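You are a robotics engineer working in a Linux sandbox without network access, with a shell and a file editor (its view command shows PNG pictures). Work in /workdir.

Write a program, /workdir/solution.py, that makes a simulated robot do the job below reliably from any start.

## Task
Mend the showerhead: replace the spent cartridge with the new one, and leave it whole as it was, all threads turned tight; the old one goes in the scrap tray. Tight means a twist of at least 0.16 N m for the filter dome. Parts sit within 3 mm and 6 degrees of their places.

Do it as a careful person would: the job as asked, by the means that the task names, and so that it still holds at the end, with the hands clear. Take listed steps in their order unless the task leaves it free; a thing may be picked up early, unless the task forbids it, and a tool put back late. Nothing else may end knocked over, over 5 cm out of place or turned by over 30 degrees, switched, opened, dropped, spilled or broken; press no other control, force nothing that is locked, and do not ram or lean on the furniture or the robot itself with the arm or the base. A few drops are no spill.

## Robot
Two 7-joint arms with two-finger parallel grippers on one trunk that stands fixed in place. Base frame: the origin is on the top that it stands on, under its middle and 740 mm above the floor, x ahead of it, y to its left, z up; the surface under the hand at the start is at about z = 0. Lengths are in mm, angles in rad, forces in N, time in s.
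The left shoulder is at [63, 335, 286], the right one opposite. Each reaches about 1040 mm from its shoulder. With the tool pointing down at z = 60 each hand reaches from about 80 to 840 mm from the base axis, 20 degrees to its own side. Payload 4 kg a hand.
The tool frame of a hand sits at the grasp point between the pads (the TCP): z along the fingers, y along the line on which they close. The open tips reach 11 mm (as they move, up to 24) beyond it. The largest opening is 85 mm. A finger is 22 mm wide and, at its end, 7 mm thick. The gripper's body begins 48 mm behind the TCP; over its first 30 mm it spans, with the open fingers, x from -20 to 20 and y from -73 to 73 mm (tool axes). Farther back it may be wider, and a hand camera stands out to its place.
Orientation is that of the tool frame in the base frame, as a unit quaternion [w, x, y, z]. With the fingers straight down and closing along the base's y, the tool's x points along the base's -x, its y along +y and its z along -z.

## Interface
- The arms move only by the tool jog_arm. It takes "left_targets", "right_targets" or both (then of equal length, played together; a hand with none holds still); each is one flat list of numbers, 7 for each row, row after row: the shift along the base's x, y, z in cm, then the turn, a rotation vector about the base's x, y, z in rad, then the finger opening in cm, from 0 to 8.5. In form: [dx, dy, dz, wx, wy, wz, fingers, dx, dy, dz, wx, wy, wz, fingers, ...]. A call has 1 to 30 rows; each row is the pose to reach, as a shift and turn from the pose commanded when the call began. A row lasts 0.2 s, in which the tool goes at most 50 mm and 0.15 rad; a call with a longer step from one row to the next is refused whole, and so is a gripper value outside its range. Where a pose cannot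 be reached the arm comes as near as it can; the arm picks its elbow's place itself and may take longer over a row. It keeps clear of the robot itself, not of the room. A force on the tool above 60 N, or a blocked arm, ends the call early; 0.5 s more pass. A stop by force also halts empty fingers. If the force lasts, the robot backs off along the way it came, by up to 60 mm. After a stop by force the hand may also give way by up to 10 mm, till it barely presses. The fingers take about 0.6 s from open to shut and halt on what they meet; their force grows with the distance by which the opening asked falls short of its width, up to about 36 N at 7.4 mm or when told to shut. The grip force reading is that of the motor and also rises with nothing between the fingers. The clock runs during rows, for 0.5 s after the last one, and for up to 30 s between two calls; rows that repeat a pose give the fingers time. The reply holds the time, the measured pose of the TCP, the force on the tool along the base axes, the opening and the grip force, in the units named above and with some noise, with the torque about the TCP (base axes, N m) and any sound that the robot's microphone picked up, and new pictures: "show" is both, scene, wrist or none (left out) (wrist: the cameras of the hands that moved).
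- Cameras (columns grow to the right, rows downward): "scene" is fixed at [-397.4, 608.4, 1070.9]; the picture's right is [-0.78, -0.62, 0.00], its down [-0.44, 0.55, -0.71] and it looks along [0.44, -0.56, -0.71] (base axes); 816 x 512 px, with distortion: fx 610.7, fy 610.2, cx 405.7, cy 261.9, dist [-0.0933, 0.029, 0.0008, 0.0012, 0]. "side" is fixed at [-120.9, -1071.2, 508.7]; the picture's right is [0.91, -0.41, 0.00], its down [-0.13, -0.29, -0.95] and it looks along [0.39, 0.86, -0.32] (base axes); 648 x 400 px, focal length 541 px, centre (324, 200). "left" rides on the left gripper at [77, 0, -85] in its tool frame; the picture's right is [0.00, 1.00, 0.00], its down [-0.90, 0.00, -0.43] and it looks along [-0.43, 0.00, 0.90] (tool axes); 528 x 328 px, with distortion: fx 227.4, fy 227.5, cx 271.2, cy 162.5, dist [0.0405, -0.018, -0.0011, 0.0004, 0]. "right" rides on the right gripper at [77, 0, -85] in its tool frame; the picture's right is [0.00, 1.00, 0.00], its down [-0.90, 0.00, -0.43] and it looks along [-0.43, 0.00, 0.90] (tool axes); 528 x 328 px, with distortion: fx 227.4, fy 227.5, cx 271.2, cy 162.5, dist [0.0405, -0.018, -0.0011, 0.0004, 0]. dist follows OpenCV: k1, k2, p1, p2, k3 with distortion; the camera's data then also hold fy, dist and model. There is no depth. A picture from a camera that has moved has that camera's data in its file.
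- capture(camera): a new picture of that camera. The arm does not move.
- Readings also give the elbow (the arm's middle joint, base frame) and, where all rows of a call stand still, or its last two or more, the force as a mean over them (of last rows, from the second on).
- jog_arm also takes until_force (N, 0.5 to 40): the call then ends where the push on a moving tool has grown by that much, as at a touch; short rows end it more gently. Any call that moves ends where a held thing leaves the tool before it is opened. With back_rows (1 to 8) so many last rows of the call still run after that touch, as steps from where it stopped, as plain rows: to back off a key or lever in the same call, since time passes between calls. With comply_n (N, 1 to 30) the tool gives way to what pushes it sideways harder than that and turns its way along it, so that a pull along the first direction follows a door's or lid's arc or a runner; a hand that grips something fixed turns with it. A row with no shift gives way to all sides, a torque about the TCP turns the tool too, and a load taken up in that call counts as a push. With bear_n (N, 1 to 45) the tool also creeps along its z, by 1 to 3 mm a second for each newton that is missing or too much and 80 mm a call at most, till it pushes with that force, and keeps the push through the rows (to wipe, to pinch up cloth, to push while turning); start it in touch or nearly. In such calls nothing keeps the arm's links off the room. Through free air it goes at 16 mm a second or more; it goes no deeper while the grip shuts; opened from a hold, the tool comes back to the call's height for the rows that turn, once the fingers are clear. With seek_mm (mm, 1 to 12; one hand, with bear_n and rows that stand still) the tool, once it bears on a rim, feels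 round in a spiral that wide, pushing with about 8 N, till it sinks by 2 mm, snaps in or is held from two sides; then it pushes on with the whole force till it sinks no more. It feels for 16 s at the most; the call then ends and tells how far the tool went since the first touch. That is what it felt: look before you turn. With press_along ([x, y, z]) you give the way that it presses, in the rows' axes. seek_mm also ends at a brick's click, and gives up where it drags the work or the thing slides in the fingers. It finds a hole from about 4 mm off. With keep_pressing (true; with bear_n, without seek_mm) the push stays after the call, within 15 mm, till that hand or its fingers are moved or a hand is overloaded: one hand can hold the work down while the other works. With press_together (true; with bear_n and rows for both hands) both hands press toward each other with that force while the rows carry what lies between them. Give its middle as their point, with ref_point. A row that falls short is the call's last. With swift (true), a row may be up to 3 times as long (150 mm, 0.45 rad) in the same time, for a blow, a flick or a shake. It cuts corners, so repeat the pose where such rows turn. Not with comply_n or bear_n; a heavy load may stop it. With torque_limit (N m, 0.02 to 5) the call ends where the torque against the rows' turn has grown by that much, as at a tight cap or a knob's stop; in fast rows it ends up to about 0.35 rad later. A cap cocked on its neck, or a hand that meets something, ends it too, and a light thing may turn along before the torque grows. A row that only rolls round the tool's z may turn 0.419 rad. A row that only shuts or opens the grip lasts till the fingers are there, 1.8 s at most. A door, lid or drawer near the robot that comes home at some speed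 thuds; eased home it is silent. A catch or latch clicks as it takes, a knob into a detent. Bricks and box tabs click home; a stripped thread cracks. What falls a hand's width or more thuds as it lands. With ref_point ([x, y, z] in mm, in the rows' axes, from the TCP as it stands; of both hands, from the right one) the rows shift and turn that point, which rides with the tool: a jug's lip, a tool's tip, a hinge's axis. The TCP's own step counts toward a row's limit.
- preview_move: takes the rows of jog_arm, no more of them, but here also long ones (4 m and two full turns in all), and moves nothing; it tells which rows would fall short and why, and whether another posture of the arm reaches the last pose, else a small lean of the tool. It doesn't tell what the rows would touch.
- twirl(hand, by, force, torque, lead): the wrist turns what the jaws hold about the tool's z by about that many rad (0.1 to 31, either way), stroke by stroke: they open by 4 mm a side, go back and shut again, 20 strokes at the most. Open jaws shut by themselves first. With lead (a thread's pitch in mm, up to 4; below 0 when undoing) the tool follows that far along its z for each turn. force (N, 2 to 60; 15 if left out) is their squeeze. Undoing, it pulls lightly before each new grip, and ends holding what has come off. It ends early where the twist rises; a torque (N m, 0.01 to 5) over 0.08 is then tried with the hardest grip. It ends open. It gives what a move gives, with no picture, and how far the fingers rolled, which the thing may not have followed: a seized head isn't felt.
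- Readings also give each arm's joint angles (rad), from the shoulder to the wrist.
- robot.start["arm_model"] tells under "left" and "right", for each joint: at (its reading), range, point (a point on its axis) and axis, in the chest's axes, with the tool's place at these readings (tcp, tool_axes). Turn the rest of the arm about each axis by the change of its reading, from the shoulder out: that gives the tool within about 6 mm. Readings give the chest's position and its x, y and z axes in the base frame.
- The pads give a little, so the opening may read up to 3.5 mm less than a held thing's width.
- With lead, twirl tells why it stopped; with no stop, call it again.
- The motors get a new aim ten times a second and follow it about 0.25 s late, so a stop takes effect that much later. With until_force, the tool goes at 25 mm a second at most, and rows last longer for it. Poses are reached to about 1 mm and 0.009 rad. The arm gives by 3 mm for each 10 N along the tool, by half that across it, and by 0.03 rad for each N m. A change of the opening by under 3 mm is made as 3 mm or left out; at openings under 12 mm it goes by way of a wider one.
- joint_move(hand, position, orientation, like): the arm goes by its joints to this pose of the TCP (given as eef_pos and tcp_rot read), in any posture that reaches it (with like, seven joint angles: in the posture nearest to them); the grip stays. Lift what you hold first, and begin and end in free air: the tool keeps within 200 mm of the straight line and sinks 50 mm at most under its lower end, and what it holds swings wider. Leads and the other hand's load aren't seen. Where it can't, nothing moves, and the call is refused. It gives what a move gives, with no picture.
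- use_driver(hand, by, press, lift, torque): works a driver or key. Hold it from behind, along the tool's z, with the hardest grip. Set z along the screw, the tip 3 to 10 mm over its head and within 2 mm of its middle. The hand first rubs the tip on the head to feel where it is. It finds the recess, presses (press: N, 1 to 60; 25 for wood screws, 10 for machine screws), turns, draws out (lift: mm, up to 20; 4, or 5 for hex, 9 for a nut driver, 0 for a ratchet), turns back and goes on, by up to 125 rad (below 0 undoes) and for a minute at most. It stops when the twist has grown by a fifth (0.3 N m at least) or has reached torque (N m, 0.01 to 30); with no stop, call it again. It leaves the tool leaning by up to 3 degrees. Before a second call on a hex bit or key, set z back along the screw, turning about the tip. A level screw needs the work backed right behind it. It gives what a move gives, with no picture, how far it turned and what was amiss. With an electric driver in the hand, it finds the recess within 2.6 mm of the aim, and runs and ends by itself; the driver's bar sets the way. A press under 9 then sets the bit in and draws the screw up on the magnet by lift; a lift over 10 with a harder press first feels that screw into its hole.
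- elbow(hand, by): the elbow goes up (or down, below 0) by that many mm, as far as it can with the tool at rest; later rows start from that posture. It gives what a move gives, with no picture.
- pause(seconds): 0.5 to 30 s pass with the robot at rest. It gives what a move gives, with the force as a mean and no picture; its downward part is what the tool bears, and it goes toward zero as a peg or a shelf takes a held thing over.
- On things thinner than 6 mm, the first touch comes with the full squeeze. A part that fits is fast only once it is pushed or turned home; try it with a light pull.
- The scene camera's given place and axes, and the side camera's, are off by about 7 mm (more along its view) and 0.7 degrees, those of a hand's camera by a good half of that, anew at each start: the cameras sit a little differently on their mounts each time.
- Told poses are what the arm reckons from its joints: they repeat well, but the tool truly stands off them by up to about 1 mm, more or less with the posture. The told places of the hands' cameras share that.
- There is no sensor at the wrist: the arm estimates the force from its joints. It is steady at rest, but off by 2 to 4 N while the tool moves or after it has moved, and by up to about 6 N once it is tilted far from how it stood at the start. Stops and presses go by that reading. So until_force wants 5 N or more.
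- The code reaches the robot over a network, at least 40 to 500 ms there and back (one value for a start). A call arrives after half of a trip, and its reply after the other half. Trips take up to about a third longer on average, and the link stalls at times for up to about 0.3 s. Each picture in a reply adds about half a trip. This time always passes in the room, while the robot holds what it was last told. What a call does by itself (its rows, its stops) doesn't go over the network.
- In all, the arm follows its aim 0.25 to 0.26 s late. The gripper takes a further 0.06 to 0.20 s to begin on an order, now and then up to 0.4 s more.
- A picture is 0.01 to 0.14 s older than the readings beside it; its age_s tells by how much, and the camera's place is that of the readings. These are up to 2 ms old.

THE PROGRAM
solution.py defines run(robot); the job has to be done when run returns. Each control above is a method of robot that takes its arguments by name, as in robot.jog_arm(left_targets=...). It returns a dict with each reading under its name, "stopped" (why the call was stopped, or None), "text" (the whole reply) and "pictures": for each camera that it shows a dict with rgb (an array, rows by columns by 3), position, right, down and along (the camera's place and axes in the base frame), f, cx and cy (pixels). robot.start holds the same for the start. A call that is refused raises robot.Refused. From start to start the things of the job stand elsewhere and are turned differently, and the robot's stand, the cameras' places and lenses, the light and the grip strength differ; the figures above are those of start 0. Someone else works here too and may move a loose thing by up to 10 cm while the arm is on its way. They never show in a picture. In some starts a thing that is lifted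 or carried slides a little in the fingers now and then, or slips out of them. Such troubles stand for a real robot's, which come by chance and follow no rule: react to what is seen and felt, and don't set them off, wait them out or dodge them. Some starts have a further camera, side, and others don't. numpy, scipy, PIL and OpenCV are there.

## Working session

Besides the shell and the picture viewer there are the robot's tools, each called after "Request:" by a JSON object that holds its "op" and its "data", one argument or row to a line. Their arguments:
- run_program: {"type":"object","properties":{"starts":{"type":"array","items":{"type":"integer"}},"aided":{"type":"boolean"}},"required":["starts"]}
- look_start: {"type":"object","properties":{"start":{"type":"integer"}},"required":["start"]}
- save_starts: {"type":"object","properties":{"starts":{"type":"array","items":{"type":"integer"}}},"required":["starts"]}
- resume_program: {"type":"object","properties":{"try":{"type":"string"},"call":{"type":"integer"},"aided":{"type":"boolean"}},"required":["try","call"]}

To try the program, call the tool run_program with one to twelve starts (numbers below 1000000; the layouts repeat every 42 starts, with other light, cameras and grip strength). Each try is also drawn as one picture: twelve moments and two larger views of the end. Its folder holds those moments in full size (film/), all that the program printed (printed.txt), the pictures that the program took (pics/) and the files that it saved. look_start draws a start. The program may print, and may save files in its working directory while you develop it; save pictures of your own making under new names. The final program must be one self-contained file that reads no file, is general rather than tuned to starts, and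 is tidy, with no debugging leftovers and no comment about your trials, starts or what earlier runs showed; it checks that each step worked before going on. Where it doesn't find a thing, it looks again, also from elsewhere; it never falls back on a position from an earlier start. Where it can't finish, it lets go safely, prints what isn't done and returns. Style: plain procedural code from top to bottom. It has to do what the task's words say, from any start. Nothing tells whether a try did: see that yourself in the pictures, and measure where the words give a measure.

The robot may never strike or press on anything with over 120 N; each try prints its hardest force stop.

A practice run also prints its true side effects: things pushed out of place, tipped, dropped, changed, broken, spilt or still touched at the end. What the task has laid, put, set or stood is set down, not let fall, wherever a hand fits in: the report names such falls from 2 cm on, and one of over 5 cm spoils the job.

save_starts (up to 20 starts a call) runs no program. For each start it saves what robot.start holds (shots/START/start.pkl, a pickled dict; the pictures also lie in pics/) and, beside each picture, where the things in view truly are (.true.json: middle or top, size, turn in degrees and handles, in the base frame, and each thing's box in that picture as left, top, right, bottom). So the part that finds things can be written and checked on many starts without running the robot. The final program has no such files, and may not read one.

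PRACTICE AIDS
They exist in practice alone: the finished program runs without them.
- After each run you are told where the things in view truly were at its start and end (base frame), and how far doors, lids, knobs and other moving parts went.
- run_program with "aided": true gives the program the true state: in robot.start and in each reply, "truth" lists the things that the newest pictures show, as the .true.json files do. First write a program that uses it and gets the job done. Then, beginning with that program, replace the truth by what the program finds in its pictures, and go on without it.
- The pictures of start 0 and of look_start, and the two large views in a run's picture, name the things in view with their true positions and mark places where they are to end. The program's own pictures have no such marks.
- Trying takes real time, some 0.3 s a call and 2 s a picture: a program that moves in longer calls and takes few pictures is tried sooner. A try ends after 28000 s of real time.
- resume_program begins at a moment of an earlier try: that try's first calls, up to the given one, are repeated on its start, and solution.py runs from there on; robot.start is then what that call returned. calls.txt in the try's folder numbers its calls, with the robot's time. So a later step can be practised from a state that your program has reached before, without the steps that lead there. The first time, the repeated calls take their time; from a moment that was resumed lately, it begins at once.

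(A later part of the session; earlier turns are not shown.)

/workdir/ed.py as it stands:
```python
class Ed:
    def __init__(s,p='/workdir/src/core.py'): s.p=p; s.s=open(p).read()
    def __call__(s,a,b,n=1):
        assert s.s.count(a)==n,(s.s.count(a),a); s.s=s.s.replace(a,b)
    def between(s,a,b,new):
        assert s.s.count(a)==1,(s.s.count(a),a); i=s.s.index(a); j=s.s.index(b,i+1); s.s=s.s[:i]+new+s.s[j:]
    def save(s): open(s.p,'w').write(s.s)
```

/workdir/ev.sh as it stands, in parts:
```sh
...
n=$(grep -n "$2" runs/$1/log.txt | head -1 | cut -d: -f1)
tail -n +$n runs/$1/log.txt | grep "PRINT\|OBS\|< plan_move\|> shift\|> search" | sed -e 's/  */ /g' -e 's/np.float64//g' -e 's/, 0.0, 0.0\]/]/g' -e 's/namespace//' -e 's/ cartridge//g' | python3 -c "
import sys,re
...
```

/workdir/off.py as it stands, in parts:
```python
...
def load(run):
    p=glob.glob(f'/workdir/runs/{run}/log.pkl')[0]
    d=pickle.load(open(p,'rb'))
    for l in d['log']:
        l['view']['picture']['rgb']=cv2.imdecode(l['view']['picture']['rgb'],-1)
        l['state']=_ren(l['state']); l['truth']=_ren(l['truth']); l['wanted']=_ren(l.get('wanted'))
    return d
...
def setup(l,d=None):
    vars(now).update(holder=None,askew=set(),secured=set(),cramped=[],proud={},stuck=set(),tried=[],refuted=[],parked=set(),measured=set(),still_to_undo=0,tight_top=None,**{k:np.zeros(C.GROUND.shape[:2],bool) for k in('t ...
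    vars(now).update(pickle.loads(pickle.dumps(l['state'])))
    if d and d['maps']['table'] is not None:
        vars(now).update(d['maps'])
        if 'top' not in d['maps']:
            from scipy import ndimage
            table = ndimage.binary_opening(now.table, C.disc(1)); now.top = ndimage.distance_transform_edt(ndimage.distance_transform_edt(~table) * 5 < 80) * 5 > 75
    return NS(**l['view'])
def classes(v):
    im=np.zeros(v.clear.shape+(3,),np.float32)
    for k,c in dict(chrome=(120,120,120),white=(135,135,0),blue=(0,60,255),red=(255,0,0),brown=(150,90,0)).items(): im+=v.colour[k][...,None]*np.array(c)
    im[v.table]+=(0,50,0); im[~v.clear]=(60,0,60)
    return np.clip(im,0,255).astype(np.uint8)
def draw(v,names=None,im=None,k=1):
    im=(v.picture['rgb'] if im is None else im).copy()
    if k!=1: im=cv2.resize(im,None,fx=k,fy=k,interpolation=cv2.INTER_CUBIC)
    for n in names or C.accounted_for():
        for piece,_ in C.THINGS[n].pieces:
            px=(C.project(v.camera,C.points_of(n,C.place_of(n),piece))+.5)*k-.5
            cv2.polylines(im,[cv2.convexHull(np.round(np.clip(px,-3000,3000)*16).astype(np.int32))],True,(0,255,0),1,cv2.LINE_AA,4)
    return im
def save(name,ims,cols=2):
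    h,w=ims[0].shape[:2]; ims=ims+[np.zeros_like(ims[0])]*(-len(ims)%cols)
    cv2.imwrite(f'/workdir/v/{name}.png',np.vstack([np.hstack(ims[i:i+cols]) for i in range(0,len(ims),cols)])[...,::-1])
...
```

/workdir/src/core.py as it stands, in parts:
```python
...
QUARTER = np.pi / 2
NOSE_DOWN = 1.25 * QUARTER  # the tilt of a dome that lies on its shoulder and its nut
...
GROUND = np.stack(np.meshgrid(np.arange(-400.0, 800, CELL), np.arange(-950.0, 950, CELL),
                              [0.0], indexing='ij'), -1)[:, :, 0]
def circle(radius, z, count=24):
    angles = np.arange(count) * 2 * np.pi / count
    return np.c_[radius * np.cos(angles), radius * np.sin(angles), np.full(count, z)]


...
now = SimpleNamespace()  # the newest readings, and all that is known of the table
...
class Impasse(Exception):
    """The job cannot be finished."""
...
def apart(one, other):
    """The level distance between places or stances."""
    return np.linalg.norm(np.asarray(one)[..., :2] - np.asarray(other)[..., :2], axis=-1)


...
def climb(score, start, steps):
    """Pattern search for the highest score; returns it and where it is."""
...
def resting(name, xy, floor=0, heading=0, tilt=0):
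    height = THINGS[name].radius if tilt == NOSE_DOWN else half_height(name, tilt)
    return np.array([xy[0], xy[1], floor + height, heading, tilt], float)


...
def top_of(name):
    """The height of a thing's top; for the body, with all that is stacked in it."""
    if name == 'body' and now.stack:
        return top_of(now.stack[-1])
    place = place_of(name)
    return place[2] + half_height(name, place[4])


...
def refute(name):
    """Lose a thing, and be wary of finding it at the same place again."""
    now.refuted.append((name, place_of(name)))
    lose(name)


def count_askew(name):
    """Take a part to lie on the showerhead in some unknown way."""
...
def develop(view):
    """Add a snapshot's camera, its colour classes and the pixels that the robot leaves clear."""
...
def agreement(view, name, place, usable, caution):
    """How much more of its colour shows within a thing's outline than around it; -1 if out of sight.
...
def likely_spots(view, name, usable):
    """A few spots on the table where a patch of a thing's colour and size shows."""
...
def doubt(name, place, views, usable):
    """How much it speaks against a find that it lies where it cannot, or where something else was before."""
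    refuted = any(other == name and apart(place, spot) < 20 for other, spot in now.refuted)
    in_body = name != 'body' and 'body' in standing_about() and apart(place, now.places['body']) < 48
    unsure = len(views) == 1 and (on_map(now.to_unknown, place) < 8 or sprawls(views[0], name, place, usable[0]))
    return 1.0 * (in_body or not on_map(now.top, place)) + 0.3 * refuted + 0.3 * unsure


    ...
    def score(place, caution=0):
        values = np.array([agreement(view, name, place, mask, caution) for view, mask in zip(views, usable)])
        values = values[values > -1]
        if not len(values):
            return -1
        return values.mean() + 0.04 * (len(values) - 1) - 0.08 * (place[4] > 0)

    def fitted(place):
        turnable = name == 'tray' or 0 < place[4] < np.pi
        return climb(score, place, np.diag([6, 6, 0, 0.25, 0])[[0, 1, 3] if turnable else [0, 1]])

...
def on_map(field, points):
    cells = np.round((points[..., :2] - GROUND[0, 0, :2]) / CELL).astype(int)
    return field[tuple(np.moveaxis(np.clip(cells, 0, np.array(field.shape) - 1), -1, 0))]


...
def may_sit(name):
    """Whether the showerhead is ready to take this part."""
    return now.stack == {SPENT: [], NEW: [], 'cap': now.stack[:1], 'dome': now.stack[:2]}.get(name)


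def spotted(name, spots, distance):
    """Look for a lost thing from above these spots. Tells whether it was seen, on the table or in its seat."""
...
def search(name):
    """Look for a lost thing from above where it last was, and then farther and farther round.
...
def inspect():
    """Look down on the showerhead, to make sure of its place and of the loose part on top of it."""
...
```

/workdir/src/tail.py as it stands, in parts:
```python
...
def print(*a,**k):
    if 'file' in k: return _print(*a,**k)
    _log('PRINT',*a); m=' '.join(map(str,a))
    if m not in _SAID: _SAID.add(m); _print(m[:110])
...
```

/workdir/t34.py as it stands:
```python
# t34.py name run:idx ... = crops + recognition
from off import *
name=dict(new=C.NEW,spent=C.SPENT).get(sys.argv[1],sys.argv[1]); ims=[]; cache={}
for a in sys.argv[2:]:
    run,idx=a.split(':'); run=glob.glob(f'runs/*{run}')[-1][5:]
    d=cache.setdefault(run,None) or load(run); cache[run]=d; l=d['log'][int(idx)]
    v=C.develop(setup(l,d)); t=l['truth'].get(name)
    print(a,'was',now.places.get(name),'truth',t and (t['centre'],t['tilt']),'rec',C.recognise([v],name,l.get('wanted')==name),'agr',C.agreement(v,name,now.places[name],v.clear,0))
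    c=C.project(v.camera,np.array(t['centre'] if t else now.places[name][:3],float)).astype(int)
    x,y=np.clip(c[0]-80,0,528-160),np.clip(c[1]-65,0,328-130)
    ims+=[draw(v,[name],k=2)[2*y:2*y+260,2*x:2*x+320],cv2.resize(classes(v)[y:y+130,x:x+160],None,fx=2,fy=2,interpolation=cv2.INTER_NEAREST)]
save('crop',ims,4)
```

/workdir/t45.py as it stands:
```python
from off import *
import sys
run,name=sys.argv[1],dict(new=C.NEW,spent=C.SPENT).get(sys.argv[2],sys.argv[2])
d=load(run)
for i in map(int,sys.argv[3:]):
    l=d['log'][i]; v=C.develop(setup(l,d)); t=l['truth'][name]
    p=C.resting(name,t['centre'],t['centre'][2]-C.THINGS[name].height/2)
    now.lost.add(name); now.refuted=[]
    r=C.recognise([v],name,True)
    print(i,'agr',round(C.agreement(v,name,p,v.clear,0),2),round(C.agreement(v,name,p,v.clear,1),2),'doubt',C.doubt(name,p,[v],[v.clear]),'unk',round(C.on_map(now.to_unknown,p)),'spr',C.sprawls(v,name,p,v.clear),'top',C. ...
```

```bash
cd /workdir && python3 - <<'EOF'
from ed import Ed
rep=Ed()
rep("if within.sum() < max(0.5 * (inside == 1).sum(), 12) or","if within.sum() < np.clip(0.5 * (inside == 1).sum(), 12, 600) or")
rep.between("        finds = [fitted(place) for tilt","    return max(fits, key","""        places = [fitted(place)[1] for tilt, count in ((0, 3 * len(views)), (QUARTER, 4), (NOSE_DOWN, 4), (np.pi, 2))
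                  for place in [guess for guess in guesses if guess[4] == tilt][:count]]
        finds = [(score(place, 1 / len(views)), place) for place in places]
        fits += [(max(value - doubt(name, place, views, usable) - 0.2 * (not thorough), 0), place)
                 for value, place in finds
                 if not any(rival > value and apart(place, other) < 20 for rival, other in finds)]
""")
rep("""        elif value > -1 and name == wanted and name not in now.lost:
            refute(name)
""","""        elif value > -1 and name == wanted and name not in now.lost:
            refute(name)
        elif value > 0.15 and name == wanted:
            now.hunches.append((value, place))
""")
rep.between("def search(name):","def inspect():",'''def search(name):
    """Look for a lost thing from above where it last was, then farther round, then closely at what was like it.

    A part that was over the showerhead and shows nowhere near it is first felt for on top of it.
    """
    last = now.places[name][:3] * [1, 1, 0]
    now.hunches = []
    if spotted(name, [last, last], 210) or spotted(name, last + circle(180, 0, 4), 260):
        return
    if may_sit(name) and apart(last, now.places['body']) < 80 and now.felt_for.count(name) < 3:
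        now.felt_for.append(name)
        count_askew(name)
    elif not spotted(name, last + circle(400, 0, 8), 260):
        now.hunches.sort(key=lambda hunch: -hunch[0])
        if not spotted(name, [place for _, place in now.hunches[:4]], max(top_of(name) + 40, 90)):
            raise Impasse(f'the {name} is nowhere to be seen')


''')
rep("    for index, spot in enumerate(spots[on_map(now.to_wall, spots) > 0]):","    for index, spot in enumerate(spot for spot in spots if on_map(now.to_wall, spot) > 0):")
rep("tried=[], refuted=[], cramped=[], felt_for=[],","tried=[], refuted=[], hunches=[], cramped=[], felt_for=[],")
rep.save()
EOF
sed -i 's/tried=\[\],refuted=\[\],/tried=[],refuted=[],hunches=[],/' off.py; awk 'length>120' src/core.py; python3 t45.py 042_start307 new 40 41 43 47 49 50 53;  python3 t34.py new 042_start307:47 042_start307:49 042_start307:53 042_start307:56 2>&1 | sed 's/np.float64//g;s/  */ /g' | cut -c1-200; (for n in new cap; do for m in core_v10 core; do echo $n $m; timeout 130 python3 t35.py $m $n 042; done; done) 2>&1 | cut -c1-330
```

```text
40 agr 0.85 0.77 doubt 0.0 unk 277 spr False top True rec 0.5 [75.5  38.4  20.5  -0.8   1.57]
41 agr 0.83 0.77 doubt 0.0 unk 277 spr False top True rec 0.57 [71.   42.35 20.5   2.06  1.57]
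43 agr 0.77 0.31 doubt 0.0 unk 277 spr False top True rec 0.33 [68.75 45.   33.    0.    0.  ]
47 agr 0.71 0.19 doubt 0.0 unk 277 spr False top True rec 0.21 [68.25 45.   33.    0.    0.  ]
49 agr 0.76 0.3 doubt 0.0 unk 277 spr False top True rec 0.3 [69. 46. 33.  0.  0.]
50 agr 0.78 0.28 doubt 0.0 unk 277 spr False top True rec 0.26 [68.5  45.75 33.    0.    0.  ]
53 agr 0.82 0.33 doubt 0.0 unk 277 spr False top True rec 0.32 [68.5 45.5 33.   0.   0. ]
042_start307:47 was [68.75 45.95 33. 0. 0. ] truth ([69.0, 46.0, 33.0], 0) rec ((0.8323973029851913), array([68. , 44.45, 33. , 0. , 0. ])) agr 0.7134601175785065
042_start307:49 was [68.75 45.95 33. 0. 0. ] truth ([69.0, 46.0, 33.0], 0) rec ((0.8661457844078541), array([68.75, 45.95, 33. , 0. , 0. ])) agr 0.7661457844078541
042_start307:53 was [69.54 46.62 33. 0. 0. ] truth ([69.0, 46.0, 33.0], 0) rec ((0.9193228393793106), array([68.79, 45.12, 33. , 0. , 0. ])) agr 0.8045703116804361
042_start307:56 was [69.23 46.41 33. 0. 0. ] truth ([69.0, 46.0, 33.0], 0) rec ((0.9239035196602344), array([68.48, 44.91, 33. , 0. , 0. ])) agr 0.810735534876585
new core_v10
lost {(0, 'hi'): {0: 28, 'none': 13, 90: 1}, (90, 'hi'): {90: 13, 0: 1}, None: {'none': 44, 'ok': 4}}
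tracked {(0, 'hi'): {0: 39, 'none': 3}, (0, 'low'): {0: 11}, (90, 'hi'): {90: 5, 0: 2}, (90, 'low'): {90: 6, 'none': 1}}
new core
lost {(0, 'hi'): {0: 29, 'none': 12, 90: 1}, (90, 'hi'): {90: 13, 0: 1}, None: {'none': 44, 'ok': 4}}
tracked {(0, 'hi'): {0: 41, 'none': 1}, (0, 'low'): {0: 11}, (90, 'hi'): {90: 5, 0: 2}, (90, 'low'): {90: 6, 'none': 1}}
cap core_v10
lost {(0, 'hi'): {0: 34, 'none': 6}, None: {'none': 38, 'ok': 6}}
tracked {(0, 'hi'): {0: 28, 'none': 1}, (0, 'low'): {0: 16}}
cap core
lost {(0, 'hi'): {0: 34, 'none': 6}, None: {'none': 38, 'ok': 6}}
tracked {(0, 'hi'): {0: 28, 'none': 1}, (0, 'low'): {0: 16}}
```

```bash
cd /workdir && cat > t46.py <<'EOF'
from off import *
d=load('042_start307'); name=C.NEW
for i in (40,41):
    l=d['log'][i]; v=C.develop(setup(l,d)); now.lost.add(name)
    for s in C.likely_spots(v,name,v.clear):
        p=C.resting(name,s); f=lambda q:C.agreement(v,name,q,v.clear,0)
        val,q=C.climb(f,p,np.diag([6,6,0,0,0])[:2])
        print(i,s,round(f(p),2),round(val,2),q,'caut',round(C.agreement(v,name,q,v.clear,1),2),'doubt',C.doubt(name,q,[v],[v.clear]),C.on_map(now.top,q))
x,y=np.round((np.array([69,46])-C.GROUND[0,0,:2])/5).astype(int)
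print(now.top[x-8:x+9:2,y-8:y+9:2].astype(int))
print({k:p for k,p in now.places.items()})
EOF
python3 t46.py
```

```text
40 [80. 35.  0.] 0.44 0.49 [77.  36.5 33.   0.   0. ] caut 0.34 doubt 0.0 True
40 [215. 260.   0.] 0.28 0.44 [227.75 269.75  33.     0.     0.  ] caut 0.04 doubt 1.3 True
40 [325.  85.   0.] 0.17 0.21 [343.   77.5  33.    0.    0. ] caut -0.21 doubt 0.3 True
40 [335. 180.   0.] 0.14 0.24 [371. 171.  33.   0.   0.] caut -0.14 doubt 1.3 False
40 [170. 300.   0.] 0.24 0.28 [170. 306.  33.   0.   0.] caut -0.11 doubt 0.3 True
41 [80. 30.  0.] 0.38 0.41 [77.75 32.25 33.    0.    0.  ] caut 0.32 doubt 0.0 True
41 [325. 165.   0.] 0.15 0.25 [351.25 169.5   33.     0.     0.  ] caut -0.14 doubt 0.3 True
41 [185. 100.   0.] 0.17 0.19 [221.75  89.5   33.     0.     0.  ] caut 0.2 doubt 0.0 True
41 [185. 105.   0.] 0.17 0.19 [222.5  90.   33.    0.    0. ] caut 0.2 doubt 0.0 True
41 [185. 110.   0.] 0.16 0.19 [221.  89.  33.   0.   0.] caut 0.19 doubt 0.0 True
[[1 1 1 1 1 1 1 1 1]
 [1 1 1 1 1 1 1 1 1]
 [1 1 1 1 1 1 1 1 1]
 [1 1 1 1 1 1 1 1 1]
 [1 1 1 1 1 1 1 1 1]
 [1 1 1 1 1 1 1 1 1]
 [1 1 1 1 1 1 1 1 1]
 [1 1 1 1 1 1 1 1 1]
 [1 1 1 1 1 1 1 1 1]]
{'tray': array([188.  , 561.75,  15.  ,  -0.9 ,   0.  ]), 'body': array([221.66, 304.25,  31.  ,   0.  ,   0.  ]), 'new cartridge': array([75.5 , 38.4 , 20.5 , -0.8 ,  1.57]), 'dome': array([149.  , 239.5 ,  28.  ,  -0.88,   1.57]), 'cap': array([205.94,  98.07,   7.  ,   0.  ,   0.  ]), 'spent cartridge': array([194.57, 551.12,  24.5 ,   0.52,   1.57])}
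```

```bash
cd /workdir && cat > t46.py <<'EOF'
from off import *
d=load('042_start307'); name=C.NEW
l=d['log'][40]; v=C.develop(setup(l,d)); now.lost.add(name)
print(l['truth'][name], v.camera.position)
for x in range(63,86,3): print(x,np.array([C.agreement(v,name,C.resting(name,(x,y)),v.clear,0) for y in range(30,54,3)]))
now.places[name]=C.resting(name,(69,46)); a=draw(v,[name],classes(v)); now.places[name]=C.resting(name,(77,36.5)); b=draw(v,[name])
save('crop',[a,b],2)
EOF
python3 t46.py
```

```text
{'name': 'new cartridge', 'centre': [69.0, 46.0, 33.0], 'size': [41.0, 41.0, 66.0], 'yaw': -140.0, 'tilt': 0, 'foot_top_z': [0.0, 66.0]} [-21.42 169.11 288.99]
63 [0.13 0.16 0.2  0.23 0.29 0.36 0.42 0.45]
66 [0.15 0.18 0.22 0.27 0.39 0.59 0.66 0.57]
69 [0.18 0.2  0.22 0.29 0.55 0.81 0.79 0.58]
72 [0.23 0.24 0.26 0.42 0.6  0.68 0.63 0.47]
75 [0.28 0.36 0.44 0.47 0.47 0.46 0.44 0.39]
78 [0.4  0.45 0.46 0.41 0.35 0.34 0.35 0.32]
81 [0.43 0.45 0.4  0.35 0.31 0.28 0.28 0.26]
84 [0.39 0.39 0.34 0.3  0.26 0.23 0.23 0.2 ]
```

View /workdir/v/crop.png

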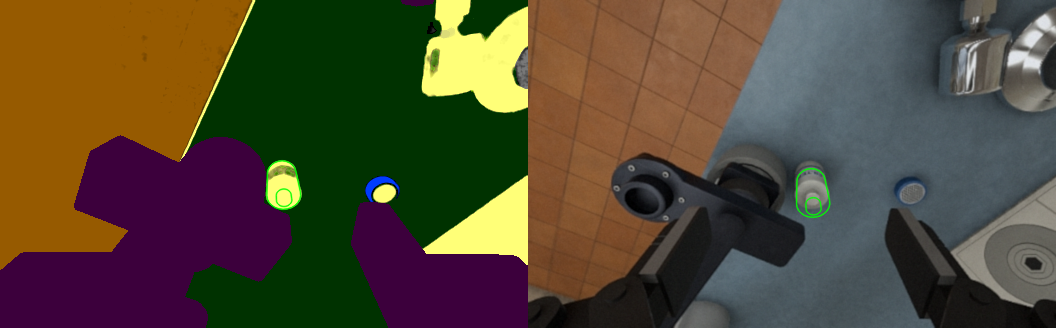

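```bash
cd /workdir && python3 - <<'EOF'
from ed import Ed
rep=Ed()
rep("""        turnable = name == 'tray' or 0 < place[4] < np.pi
        return climb(score, place, np.diag([6, 6, 0, 0.25, 0])[[0, 1, 3] if turnable else [0, 1]])
""","""        shifts = [np.r_[shift, 0, 0] for shift in circle(6, 0, 8)[:4]]
        turns = [np.array([0, 0, 0, 0.25, 0])] if name == 'tray' or 0 < place[4] < np.pi else []
        return climb(score, place, shifts + turns)
""")
rep.save()
EOF
python3 t45.py 042_start307 new 40 41 43; (for n in new cap spent dome; do for m in core_v10 core; do echo $n $m; timeout 200 python3 t35.py $m $n 042; done; done) 2>&1 | cut -c1-330
```

```text
40 agr 0.85 0.77 doubt 0.0 unk 277 spr False top True rec 0.78 [68.86 46.14 33.    0.    0.  ]
41 agr 0.83 0.77 doubt 0.0 unk 277 spr False top True rec 0.56 [71.08 42.14 20.5   2.06  1.57]
43 agr 0.77 0.31 doubt 0.0 unk 277 spr False top True rec 0.33 [68.95 45.2  33.    0.    0.  ]
new core_v10
lost {(0, 'hi'): {0: 28, 'none': 13, 90: 1}, (90, 'hi'): {90: 13, 0: 1}, None: {'none': 44, 'ok': 4}}
tracked {(0, 'hi'): {0: 39, 'none': 3}, (0, 'low'): {0: 11}, (90, 'hi'): {90: 5, 0: 2}, (90, 'low'): {90: 6, 'none': 1}}
new core
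lost {(0, 'hi'): {0: 30, 'none': 9, 90: 3}, (90, 'hi'): {90: 14}, None: {'none': 44, 'ok': 4}}
tracked {(0, 'hi'): {0: 41, 'none': 1}, (0, 'low'): {0: 11}, (90, 'hi'): {90: 5, 0: 2}, (90, 'low'): {90: 6, 'none': 1}}
cap core_v10
lost {(0, 'hi'): {0: 34, 'none': 6}, None: {'none': 38, 'ok': 6}}
tracked {(0, 'hi'): {0: 28, 'none': 1}, (0, 'low'): {0: 16}}
cap core
lost {(0, 'hi'): {0: 34, 'none': 6}, None: {'none': 38, 'ok': 6}}
tracked {(0, 'hi'): {0: 28, 'none': 1}, (0, 'low'): {0: 16}}
spent core_v10
lost {(0, 'hi'): {0: 25, 'none': 1}, (90, 'hi'): {90: 36, 0: 3, 'none': 2}, None: {'ok': 3, 'none': 37}}
tracked {(0, 'hi'): {0: 20, 'none': 1}, (0, 'low'): {0: 5}, (90, 'hi'): {90: 24, 0: 7}, (90, 'low'): {90: 10}}
spent core
lost {(0, 'hi'): {0: 25, 'none': 1}, (90, 'hi'): {90: 38, 'none': 2, 0: 1}, None: {'ok': 3, 'none': 37}}
tracked {(0, 'hi'): {0: 20, 'none': 1}, (0, 'low'): {0: 5}, (90, 'hi'): {90: 24, 0: 7}, (90, 'low'): {90: 10}}
dome core_v10
lost {(0, 'hi'): {0: 32, 'none': 2}, (180, 'hi'): {'false': 1, 'none': 2, 113: 1}, (90, 'hi'): {90: 14, 113: 7, 'false': 4, 'none': 5}, None: {'none': 44}}
tracked {(0, 'hi'): {0: 31, 'none': 1}, (0, 'low'): {0: 14}, (90, 'hi'): {90: 14, 'false': 10, 'none': 3}, (90, 'low'): {'none': 1, 90: 9}}
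dome core
lost {(0, 'hi'): {0: 32, 'none': 2}, (180, 'hi'): {'false': 1, 'none': 2, 113: 1}, (90, 'hi'): {90: 13, 113: 9, 'false': 4, 'none': 4}, None: {'none': 42, 'false': 1, 'ok': 1}}
tracked {(0, 'hi'): {0: 32}, (0, 'low'): {0: 14}, (90, 'hi'): {90: 14, 'false': 13}, (90, 'low'): {'none': 1, 90: 8, 'false': 1}}
```

```bash
cd /workdir && ls && wc -l src/core.py && cat dev.sh
```

```text
bad_base.txt
bad_both.txt
bad_dark.txt
bad_lost.txt
bad_mirror.txt
bad_tracked.txt
bench.py
ctx.sh
dev.sh
devlib.py
domes.pkl
e1.py
e2.py
e40.py
e41.py
e42.py
e43.py
e44.py
e45.py
e46.py
e47.py
ed.py
ev.sh
lg.sh
mk.sh
mkres.py
off.py
p1.py
p2.py
p3.py
p4.py
p5.py
p6.py
pics
runs
sheet.py
shots
solution.py
src
start0
t1.py
t10.py
t11.py
t12.py
t13.py
t14.py
t15.py
t16.py
t17.py
t18.py
t19.py
t2.py
t20.py
t21.py
t22.pkl
t22.py
t23.py
t24.py
t25.py
t26.py
t27.py
t28.py
t29.py
t3.py
t30.py
t31.py
t32.py
t33.py
t34.py
t35.py
t36.py
t37.py
t38.py
t39.py
t4.py
t40.py
t41.py
t42.py
t43.py
t44.py
t45.py
t46.py
t5.py
t6.py
t7.py
t8.py
t9.py
v
var1.py
x_chaos.py
x_e.py
x_slip.py
x_survey.py
1852 src/core.py
cat src/core.py src/tail.py $1 > solution.py
```

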